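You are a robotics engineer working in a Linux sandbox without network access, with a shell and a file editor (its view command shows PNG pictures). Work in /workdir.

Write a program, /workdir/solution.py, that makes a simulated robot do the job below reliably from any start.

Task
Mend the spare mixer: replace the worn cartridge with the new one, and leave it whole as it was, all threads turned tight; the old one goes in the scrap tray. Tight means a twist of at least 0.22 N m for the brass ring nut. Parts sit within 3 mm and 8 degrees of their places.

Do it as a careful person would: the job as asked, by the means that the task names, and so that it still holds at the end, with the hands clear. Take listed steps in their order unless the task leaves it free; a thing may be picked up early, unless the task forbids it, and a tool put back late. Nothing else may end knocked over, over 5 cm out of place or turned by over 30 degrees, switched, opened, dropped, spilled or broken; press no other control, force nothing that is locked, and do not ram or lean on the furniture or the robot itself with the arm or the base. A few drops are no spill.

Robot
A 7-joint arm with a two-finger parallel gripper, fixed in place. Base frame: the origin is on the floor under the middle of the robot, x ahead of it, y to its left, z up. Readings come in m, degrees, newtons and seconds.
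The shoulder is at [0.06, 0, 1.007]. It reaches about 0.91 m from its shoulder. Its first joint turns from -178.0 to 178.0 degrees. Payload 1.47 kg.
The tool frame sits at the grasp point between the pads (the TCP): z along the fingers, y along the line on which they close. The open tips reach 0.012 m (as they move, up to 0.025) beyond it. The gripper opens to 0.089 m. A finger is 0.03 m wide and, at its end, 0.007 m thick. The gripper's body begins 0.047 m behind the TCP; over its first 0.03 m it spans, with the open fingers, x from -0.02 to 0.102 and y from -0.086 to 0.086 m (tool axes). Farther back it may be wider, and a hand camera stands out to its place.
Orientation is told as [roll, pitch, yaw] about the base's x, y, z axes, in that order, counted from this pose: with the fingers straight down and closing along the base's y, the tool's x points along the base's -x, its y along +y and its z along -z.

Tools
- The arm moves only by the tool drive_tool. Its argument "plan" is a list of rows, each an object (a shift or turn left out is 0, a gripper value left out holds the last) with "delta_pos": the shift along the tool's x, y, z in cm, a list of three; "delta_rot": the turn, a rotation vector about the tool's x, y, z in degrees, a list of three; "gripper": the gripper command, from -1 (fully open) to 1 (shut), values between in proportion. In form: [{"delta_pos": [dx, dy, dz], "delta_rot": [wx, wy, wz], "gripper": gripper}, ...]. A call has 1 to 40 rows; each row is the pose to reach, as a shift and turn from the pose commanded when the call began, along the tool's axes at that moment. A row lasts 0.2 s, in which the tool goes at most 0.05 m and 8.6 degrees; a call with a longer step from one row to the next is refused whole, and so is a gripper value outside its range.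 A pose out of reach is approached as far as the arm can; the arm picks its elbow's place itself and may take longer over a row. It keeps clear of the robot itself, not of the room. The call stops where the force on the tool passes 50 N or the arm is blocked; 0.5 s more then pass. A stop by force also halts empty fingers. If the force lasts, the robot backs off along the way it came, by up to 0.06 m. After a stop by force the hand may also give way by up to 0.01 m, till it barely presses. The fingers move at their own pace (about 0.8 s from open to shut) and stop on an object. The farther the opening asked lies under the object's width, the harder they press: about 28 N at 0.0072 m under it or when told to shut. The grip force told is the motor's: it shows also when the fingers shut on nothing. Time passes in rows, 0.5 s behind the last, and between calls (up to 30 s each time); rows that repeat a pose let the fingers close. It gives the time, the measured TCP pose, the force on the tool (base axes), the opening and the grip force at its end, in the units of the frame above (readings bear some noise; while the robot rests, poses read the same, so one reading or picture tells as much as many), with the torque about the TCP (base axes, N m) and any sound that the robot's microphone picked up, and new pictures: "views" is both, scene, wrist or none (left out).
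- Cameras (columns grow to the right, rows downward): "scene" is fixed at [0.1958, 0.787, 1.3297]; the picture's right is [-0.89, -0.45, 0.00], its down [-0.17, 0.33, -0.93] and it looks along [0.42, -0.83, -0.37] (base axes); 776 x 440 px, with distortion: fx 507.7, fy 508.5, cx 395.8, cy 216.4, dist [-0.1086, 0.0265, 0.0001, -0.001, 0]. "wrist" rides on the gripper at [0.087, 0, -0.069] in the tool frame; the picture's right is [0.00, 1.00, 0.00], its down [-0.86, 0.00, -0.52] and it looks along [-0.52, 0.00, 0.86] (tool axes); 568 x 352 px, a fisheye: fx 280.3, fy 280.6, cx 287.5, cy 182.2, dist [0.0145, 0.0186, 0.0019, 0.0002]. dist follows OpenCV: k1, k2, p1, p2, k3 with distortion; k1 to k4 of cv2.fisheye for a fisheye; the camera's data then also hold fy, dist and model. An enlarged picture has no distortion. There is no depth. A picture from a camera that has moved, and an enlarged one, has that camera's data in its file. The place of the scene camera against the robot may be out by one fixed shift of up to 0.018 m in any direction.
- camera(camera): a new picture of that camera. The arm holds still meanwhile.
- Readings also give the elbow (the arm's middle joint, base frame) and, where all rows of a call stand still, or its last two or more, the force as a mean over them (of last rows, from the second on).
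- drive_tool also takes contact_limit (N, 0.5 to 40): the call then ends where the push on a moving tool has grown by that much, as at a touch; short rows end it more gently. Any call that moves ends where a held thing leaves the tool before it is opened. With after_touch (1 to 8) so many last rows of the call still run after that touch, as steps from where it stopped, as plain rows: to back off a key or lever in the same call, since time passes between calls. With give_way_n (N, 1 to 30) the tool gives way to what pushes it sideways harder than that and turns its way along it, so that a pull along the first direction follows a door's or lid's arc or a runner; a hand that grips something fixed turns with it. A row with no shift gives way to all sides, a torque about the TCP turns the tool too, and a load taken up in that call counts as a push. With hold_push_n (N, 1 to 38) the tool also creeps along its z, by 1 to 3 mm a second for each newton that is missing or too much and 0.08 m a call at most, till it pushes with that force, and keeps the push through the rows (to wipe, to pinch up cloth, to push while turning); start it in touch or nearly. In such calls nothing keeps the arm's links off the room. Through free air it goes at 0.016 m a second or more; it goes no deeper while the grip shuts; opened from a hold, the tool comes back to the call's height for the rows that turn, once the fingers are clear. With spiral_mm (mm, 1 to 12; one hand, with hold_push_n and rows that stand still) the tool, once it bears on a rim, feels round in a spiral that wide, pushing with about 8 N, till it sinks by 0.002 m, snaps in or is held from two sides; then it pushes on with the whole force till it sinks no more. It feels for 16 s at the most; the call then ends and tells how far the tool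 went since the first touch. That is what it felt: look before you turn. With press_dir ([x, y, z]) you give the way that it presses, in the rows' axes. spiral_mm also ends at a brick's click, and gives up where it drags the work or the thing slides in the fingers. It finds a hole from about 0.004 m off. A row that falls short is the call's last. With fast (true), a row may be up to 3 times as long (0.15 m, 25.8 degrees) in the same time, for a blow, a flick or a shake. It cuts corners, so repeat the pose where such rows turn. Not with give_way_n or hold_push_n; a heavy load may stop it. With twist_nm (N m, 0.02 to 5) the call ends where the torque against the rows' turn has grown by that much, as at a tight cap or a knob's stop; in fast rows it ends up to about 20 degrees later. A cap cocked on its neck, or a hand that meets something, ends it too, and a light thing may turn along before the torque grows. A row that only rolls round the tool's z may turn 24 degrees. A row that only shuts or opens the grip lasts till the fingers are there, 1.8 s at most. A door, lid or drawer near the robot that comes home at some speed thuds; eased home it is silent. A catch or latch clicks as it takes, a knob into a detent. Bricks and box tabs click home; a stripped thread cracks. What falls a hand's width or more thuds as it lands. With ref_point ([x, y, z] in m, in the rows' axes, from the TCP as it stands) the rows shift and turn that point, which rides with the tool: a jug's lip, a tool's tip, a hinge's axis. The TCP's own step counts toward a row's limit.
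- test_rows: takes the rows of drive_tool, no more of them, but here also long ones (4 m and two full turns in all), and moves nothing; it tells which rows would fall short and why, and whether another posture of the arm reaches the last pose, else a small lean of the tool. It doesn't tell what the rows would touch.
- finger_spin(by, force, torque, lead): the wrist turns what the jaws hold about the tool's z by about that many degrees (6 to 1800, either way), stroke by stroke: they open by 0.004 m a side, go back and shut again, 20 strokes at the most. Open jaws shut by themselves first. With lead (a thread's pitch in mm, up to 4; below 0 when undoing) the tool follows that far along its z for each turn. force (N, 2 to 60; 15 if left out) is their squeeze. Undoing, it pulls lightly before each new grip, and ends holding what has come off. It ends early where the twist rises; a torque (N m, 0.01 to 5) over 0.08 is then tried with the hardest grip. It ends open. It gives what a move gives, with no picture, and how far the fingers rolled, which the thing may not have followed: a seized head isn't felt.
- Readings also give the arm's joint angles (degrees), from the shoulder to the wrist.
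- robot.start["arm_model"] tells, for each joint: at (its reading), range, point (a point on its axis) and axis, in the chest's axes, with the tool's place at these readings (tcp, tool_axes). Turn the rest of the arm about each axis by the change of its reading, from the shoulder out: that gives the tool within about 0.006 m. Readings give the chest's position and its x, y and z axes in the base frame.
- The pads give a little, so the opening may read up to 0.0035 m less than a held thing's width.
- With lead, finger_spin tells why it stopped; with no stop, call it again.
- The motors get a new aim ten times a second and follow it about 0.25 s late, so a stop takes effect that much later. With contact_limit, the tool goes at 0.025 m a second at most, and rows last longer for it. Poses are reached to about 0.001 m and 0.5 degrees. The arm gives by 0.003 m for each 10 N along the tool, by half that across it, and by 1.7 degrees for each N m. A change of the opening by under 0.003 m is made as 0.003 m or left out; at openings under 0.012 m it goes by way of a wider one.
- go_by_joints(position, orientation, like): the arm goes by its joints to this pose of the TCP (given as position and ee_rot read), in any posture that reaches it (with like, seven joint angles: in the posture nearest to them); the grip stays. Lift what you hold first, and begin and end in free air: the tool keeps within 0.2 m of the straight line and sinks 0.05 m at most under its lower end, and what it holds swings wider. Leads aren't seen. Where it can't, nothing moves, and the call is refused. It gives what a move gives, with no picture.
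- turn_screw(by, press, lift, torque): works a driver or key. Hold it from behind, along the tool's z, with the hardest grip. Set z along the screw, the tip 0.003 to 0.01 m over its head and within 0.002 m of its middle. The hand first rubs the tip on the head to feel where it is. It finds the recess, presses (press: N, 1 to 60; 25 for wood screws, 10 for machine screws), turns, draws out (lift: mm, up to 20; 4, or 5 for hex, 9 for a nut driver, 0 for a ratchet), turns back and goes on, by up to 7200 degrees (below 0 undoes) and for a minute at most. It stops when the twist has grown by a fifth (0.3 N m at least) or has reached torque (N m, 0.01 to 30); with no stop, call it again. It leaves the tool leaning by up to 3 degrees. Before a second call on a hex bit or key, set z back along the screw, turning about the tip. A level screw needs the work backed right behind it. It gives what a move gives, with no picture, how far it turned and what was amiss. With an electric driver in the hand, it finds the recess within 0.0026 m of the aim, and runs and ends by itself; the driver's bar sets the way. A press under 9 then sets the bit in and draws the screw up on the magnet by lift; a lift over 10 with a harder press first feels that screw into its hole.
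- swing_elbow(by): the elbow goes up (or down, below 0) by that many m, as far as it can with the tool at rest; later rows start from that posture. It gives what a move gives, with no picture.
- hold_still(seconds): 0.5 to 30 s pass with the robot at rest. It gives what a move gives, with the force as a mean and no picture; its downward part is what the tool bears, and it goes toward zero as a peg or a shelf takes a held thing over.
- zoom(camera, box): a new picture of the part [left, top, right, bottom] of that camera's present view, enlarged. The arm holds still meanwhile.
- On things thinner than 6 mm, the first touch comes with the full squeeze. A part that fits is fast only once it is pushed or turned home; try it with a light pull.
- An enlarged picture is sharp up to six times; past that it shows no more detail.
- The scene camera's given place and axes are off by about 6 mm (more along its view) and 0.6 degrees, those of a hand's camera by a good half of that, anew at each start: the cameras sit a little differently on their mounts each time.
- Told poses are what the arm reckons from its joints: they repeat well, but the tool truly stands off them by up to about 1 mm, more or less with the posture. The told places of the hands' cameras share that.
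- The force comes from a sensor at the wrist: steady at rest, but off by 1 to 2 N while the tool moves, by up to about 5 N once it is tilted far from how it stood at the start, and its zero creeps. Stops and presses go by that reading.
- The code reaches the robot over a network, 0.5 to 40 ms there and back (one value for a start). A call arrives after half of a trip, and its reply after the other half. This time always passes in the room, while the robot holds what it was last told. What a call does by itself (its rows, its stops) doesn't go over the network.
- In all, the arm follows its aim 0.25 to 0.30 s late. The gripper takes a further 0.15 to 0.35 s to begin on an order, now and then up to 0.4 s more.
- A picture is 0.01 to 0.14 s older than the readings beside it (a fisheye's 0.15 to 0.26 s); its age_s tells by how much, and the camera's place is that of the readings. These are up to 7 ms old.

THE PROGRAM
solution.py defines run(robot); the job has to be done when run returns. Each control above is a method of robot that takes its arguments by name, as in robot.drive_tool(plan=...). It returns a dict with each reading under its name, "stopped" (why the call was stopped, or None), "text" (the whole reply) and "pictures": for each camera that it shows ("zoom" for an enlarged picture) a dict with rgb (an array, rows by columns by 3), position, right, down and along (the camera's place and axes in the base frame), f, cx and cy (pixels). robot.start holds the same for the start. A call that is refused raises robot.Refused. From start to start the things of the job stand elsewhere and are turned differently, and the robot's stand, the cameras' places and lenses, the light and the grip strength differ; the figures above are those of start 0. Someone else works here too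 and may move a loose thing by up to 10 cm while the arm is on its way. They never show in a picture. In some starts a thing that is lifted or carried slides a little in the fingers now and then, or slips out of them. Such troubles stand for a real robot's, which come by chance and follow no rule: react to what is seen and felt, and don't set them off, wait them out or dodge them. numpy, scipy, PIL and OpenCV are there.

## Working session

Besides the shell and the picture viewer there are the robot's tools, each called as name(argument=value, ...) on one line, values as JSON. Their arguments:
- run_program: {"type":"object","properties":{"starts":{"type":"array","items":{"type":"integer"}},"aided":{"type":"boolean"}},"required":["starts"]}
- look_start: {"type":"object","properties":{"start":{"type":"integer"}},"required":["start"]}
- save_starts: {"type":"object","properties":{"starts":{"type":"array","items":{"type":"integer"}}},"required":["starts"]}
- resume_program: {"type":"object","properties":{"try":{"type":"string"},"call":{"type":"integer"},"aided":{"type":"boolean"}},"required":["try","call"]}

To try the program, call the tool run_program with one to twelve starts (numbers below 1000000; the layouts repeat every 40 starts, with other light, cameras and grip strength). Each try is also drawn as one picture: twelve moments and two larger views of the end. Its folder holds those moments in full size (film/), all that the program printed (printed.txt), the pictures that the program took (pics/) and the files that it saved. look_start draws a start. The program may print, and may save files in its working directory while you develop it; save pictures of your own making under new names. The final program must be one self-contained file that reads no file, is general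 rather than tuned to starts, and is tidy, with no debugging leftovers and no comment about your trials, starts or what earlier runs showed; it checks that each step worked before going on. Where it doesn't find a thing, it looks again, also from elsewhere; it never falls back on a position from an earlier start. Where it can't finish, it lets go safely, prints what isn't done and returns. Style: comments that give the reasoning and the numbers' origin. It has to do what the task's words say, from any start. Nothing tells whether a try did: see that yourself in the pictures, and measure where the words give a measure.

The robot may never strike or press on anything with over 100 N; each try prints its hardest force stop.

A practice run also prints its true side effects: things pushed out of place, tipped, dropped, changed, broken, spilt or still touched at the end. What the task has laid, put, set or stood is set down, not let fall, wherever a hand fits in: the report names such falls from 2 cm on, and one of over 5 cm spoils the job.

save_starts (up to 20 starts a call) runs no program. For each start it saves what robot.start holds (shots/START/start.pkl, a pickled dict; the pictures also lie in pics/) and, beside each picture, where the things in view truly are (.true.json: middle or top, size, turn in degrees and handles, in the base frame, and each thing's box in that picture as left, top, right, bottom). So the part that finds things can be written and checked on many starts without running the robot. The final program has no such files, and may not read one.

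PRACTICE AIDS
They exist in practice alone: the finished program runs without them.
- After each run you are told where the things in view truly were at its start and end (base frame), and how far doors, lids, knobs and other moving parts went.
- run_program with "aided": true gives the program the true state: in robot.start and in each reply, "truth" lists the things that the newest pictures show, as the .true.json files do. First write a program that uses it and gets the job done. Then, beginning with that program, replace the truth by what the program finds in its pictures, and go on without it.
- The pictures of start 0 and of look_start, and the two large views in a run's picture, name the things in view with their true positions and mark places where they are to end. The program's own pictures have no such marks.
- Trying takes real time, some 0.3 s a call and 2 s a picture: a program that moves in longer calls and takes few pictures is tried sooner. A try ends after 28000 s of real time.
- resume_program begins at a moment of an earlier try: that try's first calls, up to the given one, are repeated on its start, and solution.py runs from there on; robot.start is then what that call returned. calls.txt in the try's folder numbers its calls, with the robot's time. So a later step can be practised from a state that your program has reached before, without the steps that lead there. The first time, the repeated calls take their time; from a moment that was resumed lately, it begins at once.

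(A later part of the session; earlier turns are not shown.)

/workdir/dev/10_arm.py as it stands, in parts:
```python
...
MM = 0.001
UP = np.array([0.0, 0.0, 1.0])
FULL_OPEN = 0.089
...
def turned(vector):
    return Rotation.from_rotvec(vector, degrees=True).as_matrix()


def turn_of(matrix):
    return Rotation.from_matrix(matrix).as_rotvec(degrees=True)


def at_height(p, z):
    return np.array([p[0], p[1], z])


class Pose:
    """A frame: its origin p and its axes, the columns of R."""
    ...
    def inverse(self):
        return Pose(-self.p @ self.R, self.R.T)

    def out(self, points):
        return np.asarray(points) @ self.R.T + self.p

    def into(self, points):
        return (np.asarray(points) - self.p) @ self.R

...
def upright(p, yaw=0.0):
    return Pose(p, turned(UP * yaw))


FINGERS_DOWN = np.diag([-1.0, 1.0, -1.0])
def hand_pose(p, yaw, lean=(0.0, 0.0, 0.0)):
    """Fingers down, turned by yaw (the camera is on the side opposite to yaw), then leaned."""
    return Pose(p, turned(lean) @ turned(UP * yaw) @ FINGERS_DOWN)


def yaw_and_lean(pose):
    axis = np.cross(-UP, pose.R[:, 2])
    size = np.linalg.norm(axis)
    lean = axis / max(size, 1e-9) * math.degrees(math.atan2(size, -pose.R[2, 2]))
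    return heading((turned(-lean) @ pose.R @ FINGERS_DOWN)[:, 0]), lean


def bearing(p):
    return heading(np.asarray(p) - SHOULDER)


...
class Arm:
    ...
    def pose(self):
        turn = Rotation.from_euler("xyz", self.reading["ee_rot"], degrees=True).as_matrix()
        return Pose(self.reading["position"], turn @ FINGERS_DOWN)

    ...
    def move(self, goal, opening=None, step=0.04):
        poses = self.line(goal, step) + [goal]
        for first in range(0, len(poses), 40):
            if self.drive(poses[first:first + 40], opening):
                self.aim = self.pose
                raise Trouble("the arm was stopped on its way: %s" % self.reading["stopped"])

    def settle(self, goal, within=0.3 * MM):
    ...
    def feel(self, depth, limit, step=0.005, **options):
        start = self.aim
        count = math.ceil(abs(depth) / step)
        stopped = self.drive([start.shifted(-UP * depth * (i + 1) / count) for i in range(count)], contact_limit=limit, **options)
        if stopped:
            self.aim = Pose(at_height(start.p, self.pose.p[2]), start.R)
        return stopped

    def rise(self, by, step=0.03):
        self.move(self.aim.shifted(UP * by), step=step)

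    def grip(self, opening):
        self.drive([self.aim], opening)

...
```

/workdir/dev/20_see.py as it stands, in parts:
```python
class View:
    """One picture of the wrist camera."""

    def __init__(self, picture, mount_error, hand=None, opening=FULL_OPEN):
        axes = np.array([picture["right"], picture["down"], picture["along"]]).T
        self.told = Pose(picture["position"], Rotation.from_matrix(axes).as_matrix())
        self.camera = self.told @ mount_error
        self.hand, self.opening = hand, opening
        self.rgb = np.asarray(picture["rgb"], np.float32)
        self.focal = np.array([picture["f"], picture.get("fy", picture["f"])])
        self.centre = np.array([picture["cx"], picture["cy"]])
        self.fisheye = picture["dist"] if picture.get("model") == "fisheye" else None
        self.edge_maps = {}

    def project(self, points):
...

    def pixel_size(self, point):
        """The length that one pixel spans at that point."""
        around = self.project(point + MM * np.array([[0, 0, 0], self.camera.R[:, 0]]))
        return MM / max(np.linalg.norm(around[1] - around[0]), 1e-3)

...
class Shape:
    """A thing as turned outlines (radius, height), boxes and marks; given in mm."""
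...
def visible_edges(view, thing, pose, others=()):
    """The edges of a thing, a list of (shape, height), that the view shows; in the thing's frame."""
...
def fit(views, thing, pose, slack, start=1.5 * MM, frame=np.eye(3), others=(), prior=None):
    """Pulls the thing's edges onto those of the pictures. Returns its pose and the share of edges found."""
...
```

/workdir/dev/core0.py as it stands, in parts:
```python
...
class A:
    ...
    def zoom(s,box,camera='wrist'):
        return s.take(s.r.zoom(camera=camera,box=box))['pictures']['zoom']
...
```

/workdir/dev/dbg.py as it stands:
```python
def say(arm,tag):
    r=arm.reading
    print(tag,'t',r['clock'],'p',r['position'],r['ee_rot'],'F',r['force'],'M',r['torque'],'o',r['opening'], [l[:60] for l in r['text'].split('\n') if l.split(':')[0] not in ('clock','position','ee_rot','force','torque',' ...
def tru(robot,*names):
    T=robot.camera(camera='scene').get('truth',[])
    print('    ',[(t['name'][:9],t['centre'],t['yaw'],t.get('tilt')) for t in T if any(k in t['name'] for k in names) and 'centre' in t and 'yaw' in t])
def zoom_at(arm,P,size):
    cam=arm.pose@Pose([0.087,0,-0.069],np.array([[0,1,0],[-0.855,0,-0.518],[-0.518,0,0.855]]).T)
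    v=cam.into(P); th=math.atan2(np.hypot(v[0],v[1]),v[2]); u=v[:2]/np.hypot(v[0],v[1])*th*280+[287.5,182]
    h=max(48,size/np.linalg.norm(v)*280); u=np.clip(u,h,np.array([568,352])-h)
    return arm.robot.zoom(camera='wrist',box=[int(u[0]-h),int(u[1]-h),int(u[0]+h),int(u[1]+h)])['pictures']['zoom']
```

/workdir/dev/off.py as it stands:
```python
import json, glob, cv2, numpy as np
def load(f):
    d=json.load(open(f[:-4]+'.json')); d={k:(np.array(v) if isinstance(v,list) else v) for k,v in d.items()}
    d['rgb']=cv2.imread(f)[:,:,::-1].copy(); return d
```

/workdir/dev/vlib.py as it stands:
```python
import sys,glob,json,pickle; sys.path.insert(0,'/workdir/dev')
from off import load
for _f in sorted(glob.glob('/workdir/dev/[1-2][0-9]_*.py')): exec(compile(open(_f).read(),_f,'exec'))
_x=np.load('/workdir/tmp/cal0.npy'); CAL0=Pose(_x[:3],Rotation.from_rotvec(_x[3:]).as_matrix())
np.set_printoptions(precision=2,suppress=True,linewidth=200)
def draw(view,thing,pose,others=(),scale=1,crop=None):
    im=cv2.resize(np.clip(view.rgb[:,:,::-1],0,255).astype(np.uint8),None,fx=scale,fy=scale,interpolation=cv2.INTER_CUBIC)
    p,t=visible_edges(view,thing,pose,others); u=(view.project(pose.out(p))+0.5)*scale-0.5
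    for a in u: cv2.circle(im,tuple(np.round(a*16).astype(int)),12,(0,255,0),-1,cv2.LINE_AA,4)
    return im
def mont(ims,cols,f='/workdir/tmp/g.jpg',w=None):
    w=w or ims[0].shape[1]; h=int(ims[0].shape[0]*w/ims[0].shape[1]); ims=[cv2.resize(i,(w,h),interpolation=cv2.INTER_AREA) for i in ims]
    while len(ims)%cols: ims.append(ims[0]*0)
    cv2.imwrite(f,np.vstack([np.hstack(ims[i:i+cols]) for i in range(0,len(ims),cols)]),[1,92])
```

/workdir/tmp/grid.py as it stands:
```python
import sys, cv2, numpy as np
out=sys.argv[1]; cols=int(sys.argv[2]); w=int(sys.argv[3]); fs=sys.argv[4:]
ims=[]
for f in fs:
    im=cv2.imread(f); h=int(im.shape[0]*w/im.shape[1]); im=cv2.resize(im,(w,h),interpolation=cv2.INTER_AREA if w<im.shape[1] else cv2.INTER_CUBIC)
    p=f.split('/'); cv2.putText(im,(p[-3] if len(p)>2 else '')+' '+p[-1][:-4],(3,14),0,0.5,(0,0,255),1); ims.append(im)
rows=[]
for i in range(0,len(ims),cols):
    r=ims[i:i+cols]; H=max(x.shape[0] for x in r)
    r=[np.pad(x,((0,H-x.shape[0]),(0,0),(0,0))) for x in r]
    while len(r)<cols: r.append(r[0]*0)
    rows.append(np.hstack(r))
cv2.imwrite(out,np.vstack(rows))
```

View /workdir/start0/pics/000_scene.png

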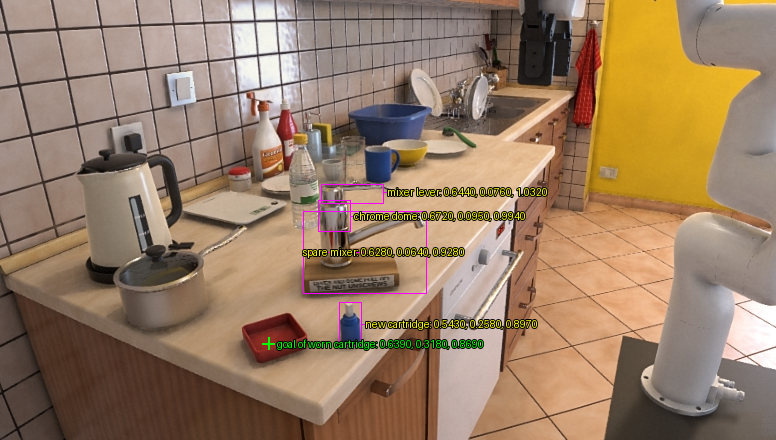

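View /workdir/tmp/m_wrist0.jpg

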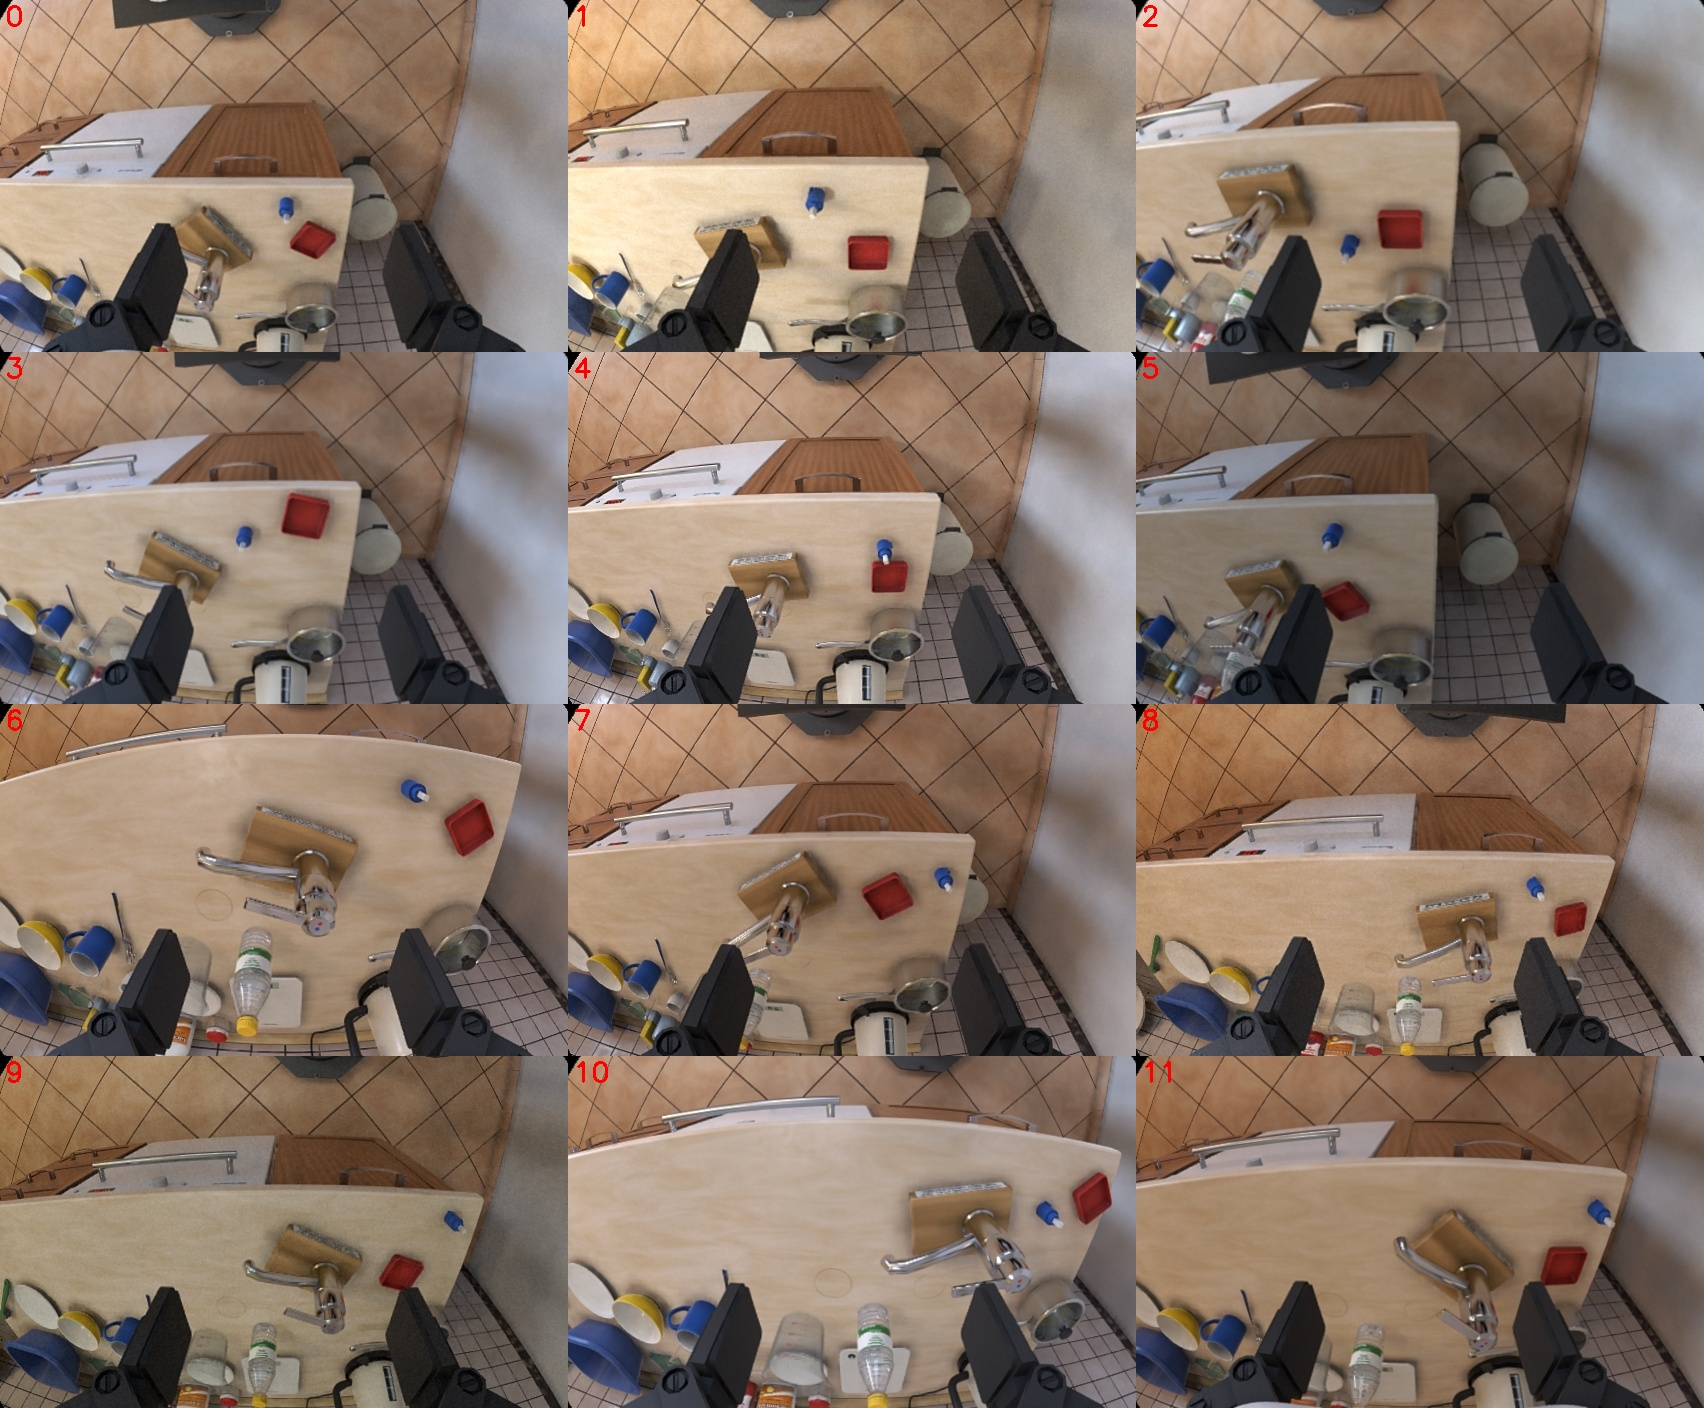

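```bash
cd /workdir; cat > dev/22_parts.py <<'EOF'


CARTRIDGE = Shape([[(0, 0), (14.4, 0), (15, 0.8), (15, 34), (10.5, 34), (10.5, 42.8), (9.3, 44.2), (0, 44.2)]],
                  boxes=[[-4.3, 4.3, -4.3, 4.3, 44, 63.6], [-2.8, 2.8, -18.1, -14.6, 0, 18]])
NUT = Shape([[(20, 0), (23, 0.6), (22.9, 29), (22.2, 30), (12, 30), (11.1, 29), (11.1, 26), (20, 26)]])
DOME = Shape([[(24.4, 0), (26.9, 0), (27, 38), (25, 43), (18.2, 47), (13.3, 47), (12.5, 46), (24.4, 41)]])
LEVER = Shape([[(0, 0), (21, 0.6), (21, 17), (20, 22), (13.2, 26), (0, 26)]],
              boxes=[[18, 88, -7, 7, 17.3, 23.2]], marks=[(0, 4, 26.2, 2.5), (0, -4, 26.2, 2.5)])
BODY = Shape([[(0, 28), (30, 28), (30, 35), (26.9, 36), (26.9, 104), (26.1, 105), (18.9, 105), (18.9, 124.1),
               (18.3, 125.5), (16.3, 125.5), (15.6, 124.1), (15.6, 105), (0, 105)]],
             boxes=[[-59.5, 109, -59.6, 59.6, 0, 28]], cuts=[[-3.8, 3.8, -19, -15.5, 105, 125.5]],
             plain=[[20, 168, -11, 11, 50, 125]])
EOF
python - <<'EOF'
s=open('/workdir/dev/20_see.py').read()
s=s.replace('''    def pixel_size(self, point):''','''    def behind_hand(self, points):
        """Which points the fingers hide: they are 30 mm wide and thicken from the tip up."""
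        eye, points = self.hand.into(self.camera.p), self.hand.into(points)
        tip = finger_reach(self.opening) + MM
        hit = np.zeros(points.shape[:-1], bool)
        for x in (-16 * MM, 0, 16 * MM):
            share = (eye[0] - x) / np.maximum(eye[0] - points[..., 0], MM)
            y, z = (eye[i] + share * (points[..., i] - eye[i]) for i in (1, 2))
            across = abs(y) - self.opening / 2
            hit |= (share < 1.05) & (z < tip) & (across > -MM) & (across < 9 * MM + 0.4 * (tip - z))
        return hit

    def pixel_size(self, point):''')
s=s.replace("hand=None, opening=FULL_OPEN","hand, opening")
open('/workdir/dev/20_see.py','w').write(s)
s=open('/workdir/dev/10_arm.py').read()
s=s.replace('''def bearing(p):''','''def finger_reach(opening):
    """How far the tips stand beyond the TCP; the fingers swing on an arc."""
    return float(np.interp(opening, [0.0, 0.03, 0.053, 0.07, FULL_OPEN], [0.0242, 0.0245, 0.0223, 0.0185, 0.012]))


def bearing(p):''')
open('/workdir/dev/10_arm.py','w').write(s)
EOF
tail -5 runs/016_start0/calls.txt; ls runs/016_start0 runs/016_start0/pics | head -40; cat runs/016_start0/pics/$(ls runs/016_start0/pics | grep json | head -1); grep -n "insert\|spiral" dev/e*.py | head
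```

```text
181 307.2 s drive_tool
182 307.2 s zoom
183 310.1 s drive_tool
184 310.1 s zoom
185 314.3 s drive_tool
runs/016_start0:
calls.txt
film
film.png
pics
printed.txt
solution.py

runs/016_start0/pics:
168_zoom.json
168_zoom.png
170_zoom.json
170_zoom.png
173_zoom.json
173_zoom.png
175_zoom.json
175_zoom.png
181_zoom.json
181_zoom.png
183_zoom.json
183_zoom.png
185_zoom.json
185_zoom.png
187_zoom.json
187_zoom.png
205_zoom.json
205_zoom.png
207_zoom.json
207_zoom.png
210_zoom.json
210_zoom.png
212_zoom.json
212_zoom.png
215_zoom.json
215_zoom.png
217_zoom.json
217_zoom.png
220_zoom.json
220_zoom.png
222_zoom.json
{"position": [0.6156, -0.1448, 0.9945], "right": [0.8662, 0.4996, -0.0002], "down": [0.427, -0.74, 0.5198], "along": [0.2596, -0.4504, -0.8543], "f": 981.1, "cx": 285.8, "cy": 191.9, "age_s": 0.209}dev/e6.py:22:        rows([([2*np.cos(t)*(1-t/13),2*np.sin(t)*(1-t/13),0],Z) for t in np.arange(0,13.1,1)],'spiral')
```

```bash
cd /workdir; cat > dev/30_eye.py <<'EOF'


class Eye:
    """The wrist camera."""

    def __init__(self, arm):
        self.arm = arm
        self.mount_error = Pose(np.zeros(3))
        self.lens = self.wide()
        self.mount = arm.pose.inverse() @ self.lens.told

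    def wide(self):
        self.arm.rest()
        picture = self.arm.robot.camera(camera="wrist")["pictures"]["wrist"]
        return View(picture, self.mount_error, self.arm.pose, self.arm.opening)

    def close(self, point, radius):
        """An enlarged picture of what lies within `radius` of a point."""
        self.arm.rest()
        seen = (self.arm.pose @ self.mount).into(point)
        middle = self.lens.project(self.lens.camera.out(seen))
        size = np.array(self.lens.rgb.shape[1::-1])
        half = np.clip(radius / np.linalg.norm(seen) * self.lens.focal[0], size[0] / 12, size[1] / 2)
        middle = np.clip(middle, half, size - half)
        box = [int(v) for v in (*(middle - half), *(middle + half))]
        picture = self.arm.robot.zoom(camera="wrist", box=box)["pictures"]["zoom"]
        return View(picture, self.mount_error, self.arm.pose, self.arm.opening)
EOF
python - <<'EOF'
s=open('/workdir/dev/10_arm.py').read()
s=s.replace('''    def rise(self''','''    def rest(self, seconds=0.6):
        self.reading = self.robot.hold_still(seconds=seconds)

    def rise(self''')
open('/workdir/dev/10_arm.py','w').write(s)
EOF
cat >> dev/dbg.py <<'EOF'
_n=[0]
def show(views,thing,pose,name,others=()):
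    for view in views:
        im=np.clip(view.rgb[:,:,::-1],0,255).astype(np.uint8).copy()
        p,t=visible_edges(view,thing,pose,others)
        for a in view.project(pose.out(p)): cv2.circle(im,tuple(np.round(a*16).astype(int)),12,(0,255,0),-1,cv2.LINE_AA,4)
        _n[0]+=1; cv2.imwrite('fit_%03d_%s.jpg'%(_n[0],name),im)
def ps(pose): return '%s yaw %.1f tilt %.1f'%(np.round(pose.p*1000,2).tolist(),pose.yaw,pose.tilt)
CAL0=Pose([0.00176,0.00368,0.00039],np.eye(3))
EOF
python -c "
import numpy as np; print(repr(np.load('/workdir/tmp/cal0.npy')))"
cat > mk.sh <<'EOF'
#!/bin/bash
# mk.sh EXPERIMENT : library + debug + experiment -> solution.py
cd /workdir; cat dev/[1-3][0-9]_*.py dev/dbg.py "$@" > solution.py; python -m pyflakes solution.py 2>/dev/null | head; python -m py_compile solution.py
EOF
chmod +x mk.sh
```

```text
array([ 0.00175613,  0.00367854,  0.00038749,  0.00332515, -0.00491444,
       -0.00410982])
```

```bash
cd /workdir; sed -i 's/^CAL0=.*/CAL0=Pose([0.00175613,0.00367854,0.00038749],Rotation.from_rotvec([0.00332515,-0.00491444,-0.00410982]).as_matrix())/' dev/dbg.py
cat > dev/e10.py <<'EOF'
def run(robot):
    arm=Arm(robot); arm.rest(); arm.aim=arm.pose; eye=Eye(arm); eye.mount_error=CAL0
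    body=upright([0.671,0.0938,0.865],-145.2); cart=upright([0.5405,0.2571,0.865],65.8)
    def tour(c,z,ys,rad,h=0.035):
        vs=[]
        for y in ys:
            arm.move(hand_pose(at_height(c,z+h),y),FULL_OPEN); vs.append(eye.close(at_height(c,z-0.02),rad))
        return vs
    vs=tour(body.p,0.991,(-145,-235),0.035,0.05)
    body,q=fit(vs,[(BODY,0)],body,[3,3,2,0,0,3]); print('body',ps(body),q); show(vs,[(BODY,0)],body,'body')
    arm.move(hand_pose(at_height(cart.p,1.08),-250))
    g=cart.yaw+90+45   # rib 45 deg off the camera's side
    vs=tour(cart.p,0.929,(g-90,g),0.045,0.025)
    cart,q=fit(vs,[(CARTRIDGE,0)],cart,[3,3,2,0,0,5]); print('cart',ps(cart),q); show(vs,[(CARTRIDGE,0)],cart,'cart')
    g=cart.yaw+90
    arm.move(hand_pose(at_height(cart.p,0.96),g),0.05)
    print(arm.settle(hand_pose(at_height(cart.p,0.913),g))); arm.grip(0); arm.rest(); say(arm,'grip')
    held=arm.pose.inverse()@cart; print('held',np.round(held.p*1000,2),np.round(turn_of(held.R@FINGERS_DOWN),1))
    def inhand(held):
        P=arm.pose@held; v=eye.close(P.out([0,0,0.03]),0.04); P=arm.pose@held
        P2,q=fit([v],[(CARTRIDGE,0)],P,[5,1,5,1,5,5],frame=arm.pose.R); show([v],[(CARTRIDGE,0)],P2,'held')
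        h=arm.pose.inverse()@P2; print('inhand',np.round(h.p*1000,2),np.round(turn_of(h.R@held.R.T),1),round(q,2)); return h
    inhand(held)
    arm.rise(0.02); say(arm,'up'); inhand(held)
    arm.move(hand_pose(at_height(cart.p,1.06),g)); say(arm,'up2')
    arm.move(hand_pose(at_height(body.p,1.06),g+body.yaw-cart.yaw)); say(arm,'over'); inhand(held)
    print(arm.reading['joint angles'])
EOF
./mk.sh dev/e10.py
```

```text
(no output)
```

resume_program(try="016_start0", call=185, aided=true)

```text
start 0: the program ran to its end; ended at 357 s after 34 calls; force stops 0; side effects: mixer cartridge is still touched; picture: runs/017_start0/film.png
truly, at the start (base frame, m): spare mixer middle [0.628, 0.064, 0.928], turned -145.0 degrees; new cartridge middle [0.543, 0.258, 0.897], turned 66.0 degrees; chrome dome middle [0.672, 0.095, 0.994], turned -145.0 degrees; mixer lever middle [0.644, 0.076, 1.032], turned -145.0 degrees; mixer scrap top [0.639, 0.318, 0.869], turned -32.0 degrees
truly, at the end (base frame, m): spare mixer middle [0.628, 0.064, 0.928], turned -145.0 degrees; new cartridge middle [0.669, 0.097, 1.044], turned -145.0 degrees; brass ring nut middle [0.66, -0.219, 0.88], turned -123.0 degrees; chrome dome middle [0.661, -0.119, 0.889], turned -145.0 degrees; mixer lever middle [0.554, -0.258, 0.878], turned -145.0 degrees; worn cartridge middle [0.649, 0.239, 0.897], turned -145.0 degrees; mixer scrap top [0.639, 0.318, 0.869], turned -32.0 degrees; water bottle cap middle [0.88, -0.09, 1.075], turned -90.0 degrees; scrap tray middle [0.639, 0.318, 0.876], turned -32.0 degrees; water bottle middle [0.88, -0.09, 0.971], turned -90.0 degrees; milk pan lid middle [0.87, 0.326, 0.957], turned -90.0 degrees; milk pan middle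 [0.87, 0.26, 0.904], turned -90.0 degrees; kettle switch middle [0.978, 0.182, 0.903], turned to 0.0 degrees (shut 0.0, open 14.0); kettle lid middle [1.076, 0.234, 1.08], turned to -0.0 degrees (shut 0.0, open 82.0); kettle middle [1.075, 0.206, 0.979], turned -90.0 degrees
truly, parts that move: kettle switch turns from 0 (shut) to 14 (open) degrees: 0 at the start, 0 to 0 on the way, 0 at the end; kettle lid turns from 0 (shut) to 82 (open) degrees: -0 at the start, -0 to -0 on the way, -0 at the end; kitchen scale tare button slides from 0 (shut) to 2 (open) mm: -0 at the start, -0 to -0 on the way, -0 at the end; dishwasher program dial turns from 0 (shut) to 240 (open) degrees: 0 at the start, 0 to 0 on the way, 0 at the end; store cupboard door turns from 0 (shut) to 100 (open) degrees: 0 at the start, 0 to 0 on the way, 0 at the end
body [670.98, 93.78, 864.96] yaw -144.8 tilt 0.0 0.6074601161615122
cart [540.5, 256.9, 864.65] yaw 65.5 tilt 0.0 0.6763771534939153
(4, array([ 0.5,  0. , -0.6]))
grip t 345.9 p [0.5403, 0.2568, 0.9128] [-0.1, 0.0, 155.4] F [-0.1, 0.1, 0.4] M [0.0, -0.02, 0.01] o 0.0299 ['mean force: [-0.02, 0.22, 0.35]']
held [ 0.14 -0.09 48.15] [-0.1  0.1 89.9]
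inhand [ 0.07  0.75 48.  ] [-0.1  0.  -0.4] 0.64
up t 348.3 p [0.5402, 0.2571, 0.9338] [-0.1, 0.0, 155.4] F [0.1, 0.0, -0.8] M [0.0, 0.01, 0.01] o 0.0299 []
inhand [ 0.36  0.92 48.02] [-0.  -0.1 -0.5] 0.65
up2 t 351.2 p [0.5402, 0.2569, 1.0601] [-0.2, 0.0, 155.4] F [0.2, -0.3, -0.3] M [0.04, 0.03, 0.0] o 0.0299 []
over t 355.7 p [0.6705, 0.0936, 1.0595] [0.0, 0.0, -54.9] F [0.4, -0.2, -0.6] M [0.03, 0.03, 0.0] o 0.0299 []
inhand [ 0.94 -0.53 47.66] [-0.1 -0.   0.2] 0.64
[-1.1, 32.7, 16.8, 57.9, -8.9, 90.6, -112.0]
```

```bash
cd /workdir; ls runs/017_start0 runs/017_start0/pics; python tmp/grid.py tmp/g.jpg 4 440 runs/017_start0/fit_*.jpg; for f in runs/017_start0/pics/*zoom.json; do cat $f; echo; done
```

```text
runs/017_start0:
calls.txt
film
film.png
fit_001_body.jpg
fit_002_body.jpg
fit_003_cart.jpg
fit_004_cart.jpg
fit_005_held.jpg
fit_006_held.jpg
fit_007_held.jpg
pics
printed.txt
solution.py

runs/017_start0/pics:
228_wrist.json
228_wrist.png
231_zoom.json
231_zoom.png
235_zoom.json
235_zoom.png
239_zoom.json
239_zoom.png
242_zoom.json
242_zoom.png
254_zoom.json
254_zoom.png
257_zoom.json
257_zoom.png
261_zoom.json
261_zoom.png
{"position": [0.7409, 0.1428, 1.1102], "right": [0.5708, -0.8211, -0.0012], "down": [-0.7024, -0.489, 0.5173], "along": [-0.4254, -0.2944, -0.8558], "f": 1286.5, "cx": 286.1, "cy": 275.1, "age_s": 0.183}
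{"position": [0.7196, 0.0226, 1.11], "right": [-0.8175, -0.5759, -0.0027], "down": [-0.4941, 0.6991, 0.5168], "along": [-0.2957, 0.4239, -0.8561], "f": 1274.8, "cx": 288.7, "cy": 275.2, "age_s": 0.206}
{"position": [0.5694, 0.1754, 1.0231], "right": [-0.9345, -0.356, -0.0033], "down": [-0.3065, 0.7997, 0.5161], "along": [-0.1811, 0.4834, -0.8565], "f": 821.3, "cx": 290.7, "cy": 188.7, "age_s": 0.204}
{"position": [0.6199, 0.2873, 1.0235], "right": [0.3526, -0.9358, -0.0015], "down": [-0.8014, -0.3029, 0.5159], "along": [-0.4832, -0.1807, -0.8567], "f": 822.9, "cx": 283.8, "cy": 195.6, "age_s": 0.194}
{"position": [0.6182, 0.2202, 0.9825], "right": [-0.4171, -0.9089, -0.0022], "down": [-0.7788, 0.3561, 0.5164], "along": [-0.4686, 0.2171, -0.8563], "f": 755.4, "cx": 290.4, "cy": 79.9, "age_s": 0.188}
{"position": [0.6183, 0.2202, 1.0032], "right": [-0.4169, -0.9089, -0.002], "down": [-0.7789, 0.3561, 0.5163], "along": [-0.4686, 0.2169, -0.8564], "f": 755.4, "cx": 290.4, "cy": 79.9, "age_s": 0.191}
{"position": [0.6201, 0.1645, 1.1293], "right": [0.8192, 0.5735, 0.0004], "down": [0.4908, -0.7013, 0.5169], "along": [0.2967, -0.4232, -0.8561], "f": 755.4, "cx": 290.4, "cy": 79.9, "age_s": 0.185}
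```

View /workdir/tmp/g.jpg

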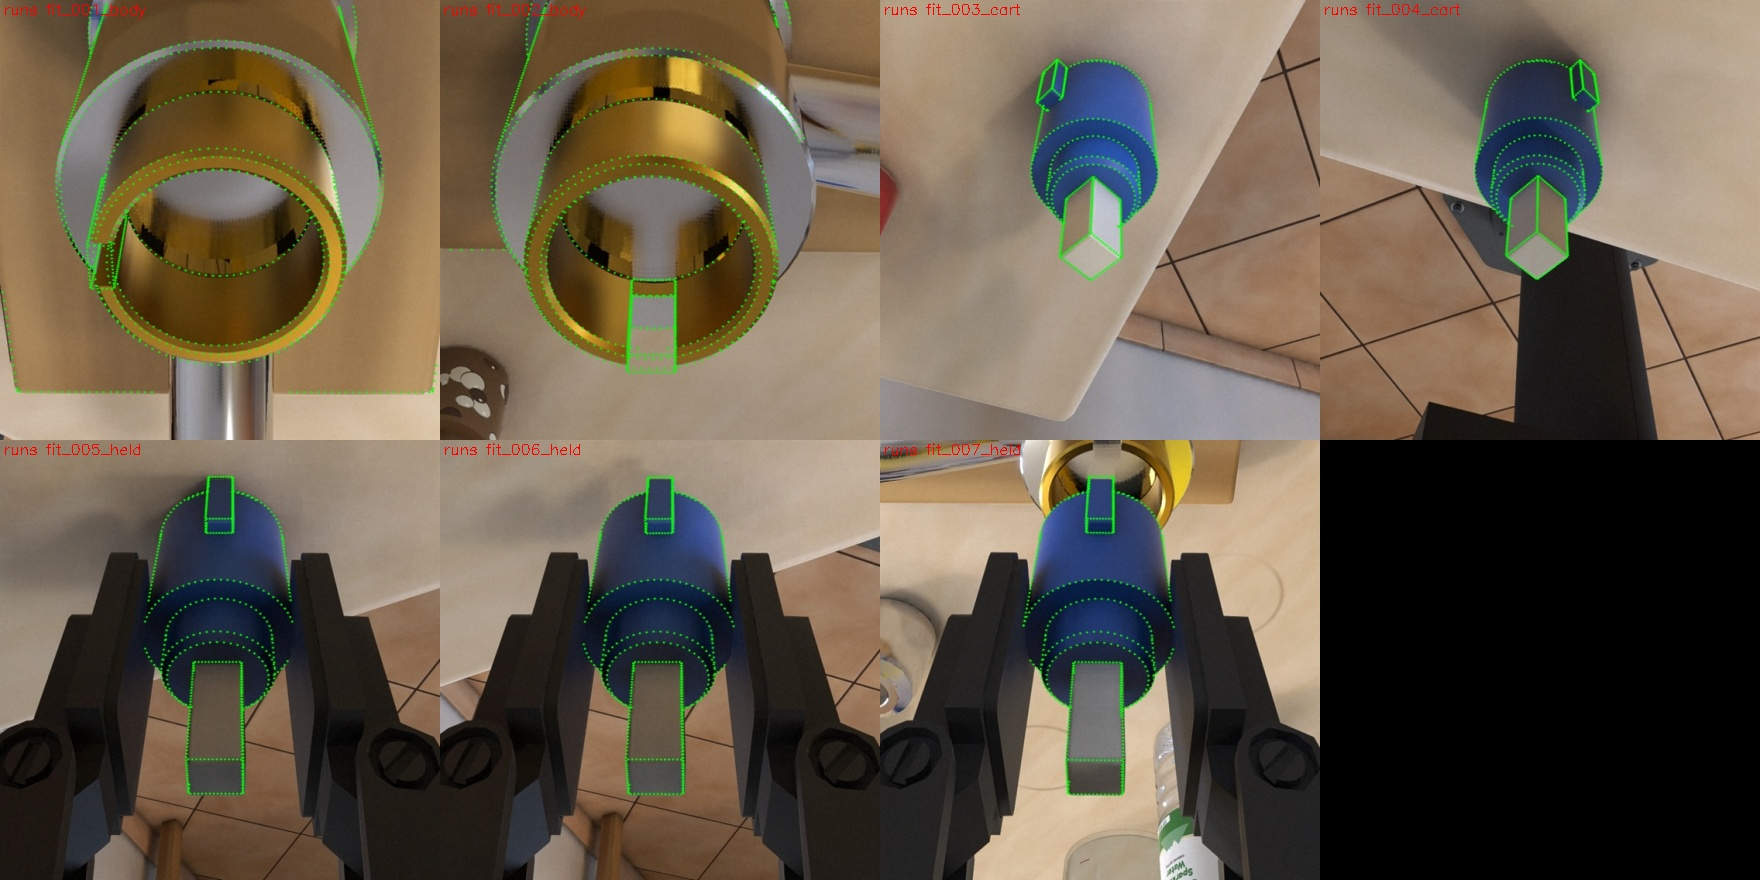

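```bash
cd /workdir; cat > tmp/t1.py <<'EOF'
exec(open('/workdir/dev/vlib.py').read())
for s in range(0,40,3):
    d=pickle.load(open(f'shots/{s}/start.pkl','rb'))
    h=Pose(d['position'],Rotation.from_euler("xyz", d["ee_rot"], degrees=True).as_matrix()@FINGERS_DOWN)
    v=View(d['pictures']['wrist'],Pose([0,0,0]),h,0.089)
    m=h.inverse()@v.told
    print(s,m.p*1000,turn_of(m.R),d['position'],d['ee_rot'])
EOF
python tmp/t1.py
cat > dev/e11.py <<'EOF'
def run(robot):
    arm=Arm(robot); arm.rest(); arm.aim=arm.pose; eye=Eye(arm); eye.mount_error=CAL0
    print(robot.camera(camera='wrist')['text'])
    y0=arm.aim.yaw
    for p in ([0.6705,0.0936,1.06],[0.52,0.2,1.06],[0.5,-0.2,1.06]):
      for y in (-55,-145,-235,-300):
        arm.move(hand_pose(p,y)); v=eye.close(arm.pose.out([0,0,0.02]),0.04)
        m=arm.pose.inverse()@v.told
        print(y,np.round(m.p*1000,1),np.round(turn_of(m.R),1),np.round((v.told.p-arm.pose.out([0.087,0,-0.069]))*1000,1),arm.reading['position'],arm.reading['ee_rot'])
EOF
./mk.sh dev/e11.py; tail -1 runs/017_start0/calls.txt
```

```text
0 [ 87.7   -0.35 -69.7 ] [-24.41 -24.48  87.52] [0.2864, 0.2611, 1.2723] [0.0, 0.0, -0.1]
3 [ 87.1   -0.27 -69.6 ] [-24.31 -24.37  87.54] [0.3024, 0.1059, 1.2746] [-0.1, 0.0, -0.1]
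6 [ 86.3    0.58 -69.5 ] [-24.39 -24.34  87.64] [0.4293, -0.0771, 1.2237] [-0.1, 0.0, 0.0]
9 [ 86.06   0.32 -69.7 ] [-24.37 -24.41  87.55] [0.3483, -0.1321, 1.2782] [0.1, -0.2, 0.0]
12 [ 86.1   0.6 -69.8] [-24.38 -24.37  87.57] [0.3199, -0.0188, 1.2651] [0.0, 0.0, 0.0]
15 [ 86.2    0.52 -69.2 ] [-24.36 -24.47  87.6 ] [0.3137, 0.0635, 1.287] [0.1, 0.0, 0.0]
18 [ 86.28  -0.3  -69.45] [-24.41 -24.43  87.52] [0.3777, 0.1032, 1.1999] [0.0, -0.1, 0.0]
21 [ 87.26  -0.35 -69.41] [-24.44 -24.35  87.54] [0.2126, 0.2395, 1.2834] [0.0, -0.2, 0.1]
24 [ 86.3  -1.  -69.7] [-24.46 -24.4   87.57] [0.2961, 0.3171, 1.2225] [0.0, 0.0, 0.0]
27 [ 86.32  -0.8  -69.55] [-24.48 -24.33  87.59] [0.3591, -0.0273, 1.1947] [0.0, 0.1, 0.0]
30 [ 85.8  -0.2 -69.5] [-24.29 -24.45  87.6 ] [0.2966, 0.1209, 1.2946] [0.0, 0.0, 0.0]
33 [ 87.1   -0.63 -69.4 ] [-24.43 -24.45  87.58] [0.4612, 0.0407, 1.1969] [0.1, 0.0, -0.1]
36 [ 87.22  -0.68 -69.55] [-24.48 -24.33  87.62] [0.4605, -0.044, 1.1938] [0.1, 0.1, -0.2]
39 [ 87.78  -0.25 -69.75] [-24.32 -24.34  87.54] [0.3296, 0.3258, 1.2069] [0.0, -0.1, -0.1]
219 356.8 s zoom
```

resume_program(try="017_start0", call=219)

```text
start 0: the program ran to its end; ended at 414 s after 40 calls; force stops 0; side effects: mixer cartridge is still touched; picture: runs/018_start0/film.png
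truly, at the start (base frame, m): spare mixer middle [0.628, 0.064, 0.928], turned -145.0 degrees; new cartridge middle [0.543, 0.258, 0.897], turned 66.0 degrees; chrome dome middle [0.672, 0.095, 0.994], turned -145.0 degrees; mixer lever middle [0.644, 0.076, 1.032], turned -145.0 degrees; mixer scrap top [0.639, 0.318, 0.869], turned -32.0 degrees
truly, at the end (base frame, m): spare mixer middle [0.628, 0.064, 0.928], turned -145.0 degrees; new cartridge middle [0.503, -0.203, 1.034], turned -18.0 degrees; brass ring nut middle [0.66, -0.219, 0.88], turned -123.0 degrees; chrome dome middle [0.661, -0.119, 0.889], turned -145.0 degrees; mixer lever middle [0.554, -0.258, 0.878], turned -145.0 degrees; worn cartridge middle [0.649, 0.239, 0.897], turned -145.0 degrees; mixer scrap top [0.639, 0.318, 0.869], turned -32.0 degrees; dishwasher program dial middle [0.518, -0.34, 0.747], turned to 0.0 degrees (shut 0.0, open 240.0); water bottle cap middle [0.88, -0.09, 1.075], turned -90.0 degrees; water bottle middle [0.88, -0.09, 0.971], turned -90.0 degrees; measuring jug middle [0.93, -0.26, 0.937], turned -90.0 degrees
truly, parts that move: kettle switch turns from 0 (shut) to 14 (open) degrees: 0 at the start, 0 to 0 on the way, 0 at the end; kettle lid turns from 0 (shut) to 82 (open) degrees: -0 at the start, -0 to -0 on the way, -0 at the end; store cupboard door turns from 0 (shut) to 100 (open) degrees: 0 at the start, 0 to 0 on the way, 0 at the end; dishwasher program dial turns from 0 (shut) to 240 (open) degrees: 0 at the start, 0 to 0 on the way, 0 at the end
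taken
-55 [ 87.1  -1.3 -69.6] [-24.5 -24.4  87.6] [-1.1 -0.7  0.6] [0.6707, 0.0939, 1.0602] [0.0, 0.1, -55.0]
-145 [ 85.5  -0.5 -69.7] [-24.5 -24.3  87.5] [-1.5 -0.5  0.7] [0.6711, 0.0935, 1.06] [0.2, 0.0, -144.6]
-235 [ 86.3   1.3 -69.7] [-24.3 -24.4  87.6] [-1.5 -0.2  0.7] [0.6709, 0.0938, 1.0599] [0.1, 0.1, 125.2]
-300 [ 87.9   1.  -69.7] [-24.3 -24.5  87.6] [-1.3 -0.3  0.7] [0.6712, 0.0937, 1.0601] [0.0, 0.0, 60.5]
-55 [ 87.   -1.1 -69.5] [-24.5 -24.4  87.6] [-0.9 -0.7  0.5] [0.5197, 0.1996, 1.0598] [0.0, 0.1, -55.0]
-145 [ 85.9  -0.2 -69.7] [-24.4 -24.3  87.6] [-1.1 -0.5  0.8] [0.5198, 0.1995, 1.0597] [0.0, -0.1, -145.0]
-235 [ 86.6   1.  -69.7] [-24.4 -24.4  87.6] [-1.  -0.2  0.7] [0.5198, 0.1995, 1.0598] [0.0, -0.1, 125.3]
-300 [ 87.5   0.4 -69.6] [-24.4 -24.5  87.5] [-0.6 -0.3  0.6] [0.5198, 0.1998, 1.0595] [0.0, 0.0, 60.4]
-55 [ 87.2  -1.  -69.6] [-24.5 -24.4  87.5] [-1.  -0.4  0.6] [0.5011, -0.2009, 1.0608] [0.1, -0.1, -55.1]
-145 [ 85.8  -0.3 -69.1] [-24.4 -24.4  87.6] [-1.1 -0.4  0.1] [0.5012, -0.2006, 1.0607] [0.1, 0.0, -144.9]
-235 [ 86.6   1.  -69.4] [-24.3 -24.4  87.6] [-1.  -0.3  0.5] [0.5015, -0.2005, 1.0599] [0.1, -0.1, 125.3]
-300 [ 87.5   0.7 -69.6] [-24.3 -24.4  87.6] [-0.8 -0.1  0.6] [0.5016, -0.2007, 1.0606] [0.1, -0.1, 60.3]
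```

```bash
cd /workdir; python - <<'EOF'
s=open('/workdir/dev/20_see.py').read()
a=s.index('    def __init__(self, picture'); b=s.index('        self.rgb =')
s=s[:a]+'''    def __init__(self, picture, hand, opening, mount):
        self.hand, self.opening, self.camera = hand, opening, hand @ mount
'''+s[b:]
open('/workdir/dev/20_see.py','w').write(s)
EOF
cat > dev/30_eye.py <<'EOF'


def told_pose(picture):
    axes = np.array([picture["right"], picture["down"], picture["along"]]).T
    return Pose(picture["position"], Rotation.from_matrix(axes).as_matrix())


class Eye:
    """The wrist camera."""

    def __init__(self, arm):
        self.arm = arm
        picture = arm.robot.start.get("pictures", {}).get("wrist") or arm.robot.camera(camera="wrist")["pictures"]["wrist"]
        self.told_mount = self.mount = arm.pose.inverse() @ told_pose(picture)
        self.lens = View(picture, Pose(np.zeros(3)), FULL_OPEN, self.mount)

    def view(self, picture):
        hand = Pose(self.arm.pose.p, told_pose(picture).R @ self.told_mount.R.T)
        return View(picture, hand, self.arm.opening, self.mount)

    def wide(self):
        self.arm.rest()
        return self.view(self.arm.robot.camera(camera="wrist")["pictures"]["wrist"])

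    def close(self, point, radius):
        """An enlarged picture of what lies within `radius` of a point."""
        self.arm.rest()
        point = self.arm.pose.into(point)
        size = np.array(self.lens.rgb.shape[1::-1])
        half = np.clip(radius / np.linalg.norm(point - self.mount.p) * self.lens.focal[0], size[0] / 12, size[1] / 2)
        middle = np.clip(self.lens.project(point), half, size - half)
        box = [int(v) for v in (*(middle - half), *(middle + half))]
        return self.view(self.arm.robot.zoom(camera="wrist", box=box)["pictures"]["zoom"])
EOF
cat >> dev/dbg.py <<'EOF'
def begin(robot):
    arm=Arm(robot); arm.rest(); arm.aim=arm.pose; eye=Eye(arm)
    eye.mount=Pose([0.0867,0.0001,-0.0696],eye.told_mount.R)@CAL0
    return arm,eye
def tour(eye,c,z,ys,rad,h=0.035):
    vs=[]
    for y in ys:
        eye.arm.move(hand_pose(at_height(c,z+h),y),FULL_OPEN); vs.append(eye.close(at_height(c,z-0.02),rad))
    return vs
def inhand(eye,held,shape,h=0.03,rad=0.04):
    arm=eye.arm; P=arm.pose@held; v=eye.close(P.out([0,0,h]),rad); P=v.hand@held
    P2,q=fit([v],[(shape,0)],P,[5,1,5,1,5,5 if shape in (CARTRIDGE,LEVER) else 0],frame=v.hand.R); show([v],[(shape,0)],P2,'held')
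    h=v.hand.inverse()@P2; print('inhand',np.round(h.p*1000,2),np.round(turn_of(h.R@held.R.T),1),round(q,2)); return h
EOF
cat > dev/e12.py <<'EOF'
def run(robot):
    arm,eye=begin(robot)
    body=upright([0.67098+0.00135,0.09378+0.00042,0.865],-144.8)
    held=Pose([0,0,0.048],FINGERS_DOWN@turned(UP*-90))
    held=inhand(eye,held,CARTRIDGE)
    def at(dx,dy,z,dyaw=0):
        P=upright(body.out([dx/1000,dy/1000,z/1000]),body.yaw+dyaw)@held.inverse(); return hand_pose(P.p,yaw_and_lean(P)[0])
    for dx,dy,dyaw in [(0,0,0),(0.7,0,0),(0,0.7,0),(-1.2,0,0),(0,-1.2,0),(0,0,4),(0,0,-7),(2,0,0)]:
        r=arm.settle(at(dx,dy,130,dyaw)); st=arm.feel(0.03,3)
        P=arm.pose@held; print((dx,dy,dyaw),r,'->',np.round(body.into(P.p)*1000,1),arm.reading['force'],arm.reading['torque'],st and st[:30],arm.opening)
        arm.move(at(dx,dy,134,dyaw),step=0.01)
    inhand(eye,held,CARTRIDGE)
EOF
./mk.sh dev/e12.py
```

```text
(no output)
```

resume_program(try="017_start0", call=219)

```text
start 0: the program ran to its end; ended at 434 s after 62 calls; force stops 0; side effects: mixer cartridge is still touched; picture: runs/019_start0/film.png
truly, at the start (base frame, m): spare mixer middle [0.628, 0.064, 0.928], turned -145.0 degrees; new cartridge middle [0.543, 0.258, 0.897], turned 66.0 degrees; chrome dome middle [0.672, 0.095, 0.994], turned -145.0 degrees; mixer lever middle [0.644, 0.076, 1.032], turned -145.0 degrees; mixer scrap top [0.639, 0.318, 0.869], turned -32.0 degrees
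truly, at the end (base frame, m): spare mixer middle [0.628, 0.064, 0.928], turned -145.0 degrees; new cartridge middle [0.67, 0.095, 1.032], turned -144.0 degrees; brass ring nut middle [0.66, -0.219, 0.88], turned -123.0 degrees; chrome dome middle [0.661, -0.119, 0.889], turned -145.0 degrees; mixer lever middle [0.554, -0.258, 0.878], turned -145.0 degrees; worn cartridge middle [0.649, 0.239, 0.897], turned -145.0 degrees; mixer scrap top [0.639, 0.318, 0.869], turned -32.0 degrees; water bottle cap middle [0.88, -0.09, 1.075], turned -90.0 degrees; scrap tray middle [0.639, 0.318, 0.876], turned -32.0 degrees; water bottle middle [0.88, -0.09, 0.971], turned -90.0 degrees; milk pan lid middle [0.87, 0.326, 0.957], turned -90.0 degrees; milk pan middle [0.87, 0.26, 0.904], turned -90.0 degrees; kettle switch middle [0.978, 0.182, 0.903], turned to 0.0 degrees (shut 0.0, open 14.0); kettle lid middle [1.076, 0.234, 1.08], turned to -0.0 degrees (shut 0.0, open 82.0); kettle middle [1.075, 0.206, 0.979], turned -90.0 degrees; measuring jug middle [0.93, -0.26, 0.937], turned -90.0 degrees
truly, parts that move: kettle switch turns from 0 (shut) to 14 (open) degrees: 0 at the start, 0 to 0 on the way, 0 at the end; kettle lid turns from 0 (shut) to 82 (open) degrees: -0 at the start, -0 to -0 on the way, -0 at the end
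inhand [ 0.56  0.23 47.84] [-0.1 -0.2 -7.6] 0.66
(0, 0, 0) (2, array([-0.1,  0.3, -0.1])) -> [ -0.6   0.2 105.2] [0.4, -0.2, 0.2] [0.02, 0.07, 0.01] stopped in row 6: the force on 0.0297
(0.7, 0, 0) (4, array([ 0.3, -0.6, -0.2])) -> [ -0.   -0.  105.2] [0.1, -0.3, 0.4] [0.01, 0.04, 0.0] stopped in row 6: the force on 0.0297
(0, 0.7, 0) (4, array([ 0. , -0.1, -0.2])) -> [ -0.4   0.5 105.2] [0.1, 0.4, 0.6] [0.02, 0.1, 0.0] stopped in row 6: the force on 0.0297
(-1.2, 0, 0) (2, array([0.2, 0.1, 0.1])) -> [ -0.7   0.4 123.5] [-0.7, -0.7, 0.1] [0.0, 0.0, 0.01] stopped in row 3: the force on 0.0297
(0, -1.2, 0) (2, array([-0.1,  0.1, -0.1])) -> [ -0.3  -0.6 105.3] [0.3, -0.4, 0.2] [0.03, 0.06, 0.01] stopped in row 6: the force on 0.0297
(0, 0, 4) (4, array([ 0.2, -0.3,  0.2])) -> [ -0.2   0.3 105.2] [0.0, 0.0, 0.3] [-0.03, 0.02, 0.01] stopped in row 6: the force on 0.0297
(0, 0, -7) (2, array([-0.2, -0.1, -0.5])) -> [-1.000e-01  4.000e-01  1.237e+02] [0.4, -0.3, -0.2] [0.04, 0.05, 0.0] stopped in row 4: the force on 0.0297
(2, 0, 0) (4, array([ 0.3,  0.8, -0.5])) -> [  0.9   0.2 123.5] [0.6, 0.3, -0.2] [0.0, 0.04, 0.0] stopped in row 4: the force on 0.0297
inhand [ 1.4   0.11 47.71] [ 0.3  1.6 -0.4] 0.66
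```

```bash
cd /workdir; python tmp/grid.py tmp/g.jpg 3 500 runs/017_start0/fit_007*.jpg runs/019_start0/fit_*.jpg; head -8 runs/019_start0/calls.txt; sed -n 216,228p runs/019_start0/calls.txt
```

```text
1 2.5 s drive_tool
2 4.2 s drive_tool
3 4.2 s zoom
4 7.2 s drive_tool
5 7.2 s zoom
6 10.1 s drive_tool
7 10.1 s zoom
8 13.1 s drive_tool
216 351.2 s drive_tool
217 355.7 s drive_tool
218 356.8 s hold_still
219 356.8 s zoom
220 357.9 s hold_still
221 358.0 s camera
222 359.1 s hold_still
223 359.1 s zoom
224 360.3 s drive_tool
225 361.6 s drive_tool
226 362.9 s drive_tool
227 364.3 s drive_tool
228 366.2 s drive_tool
```

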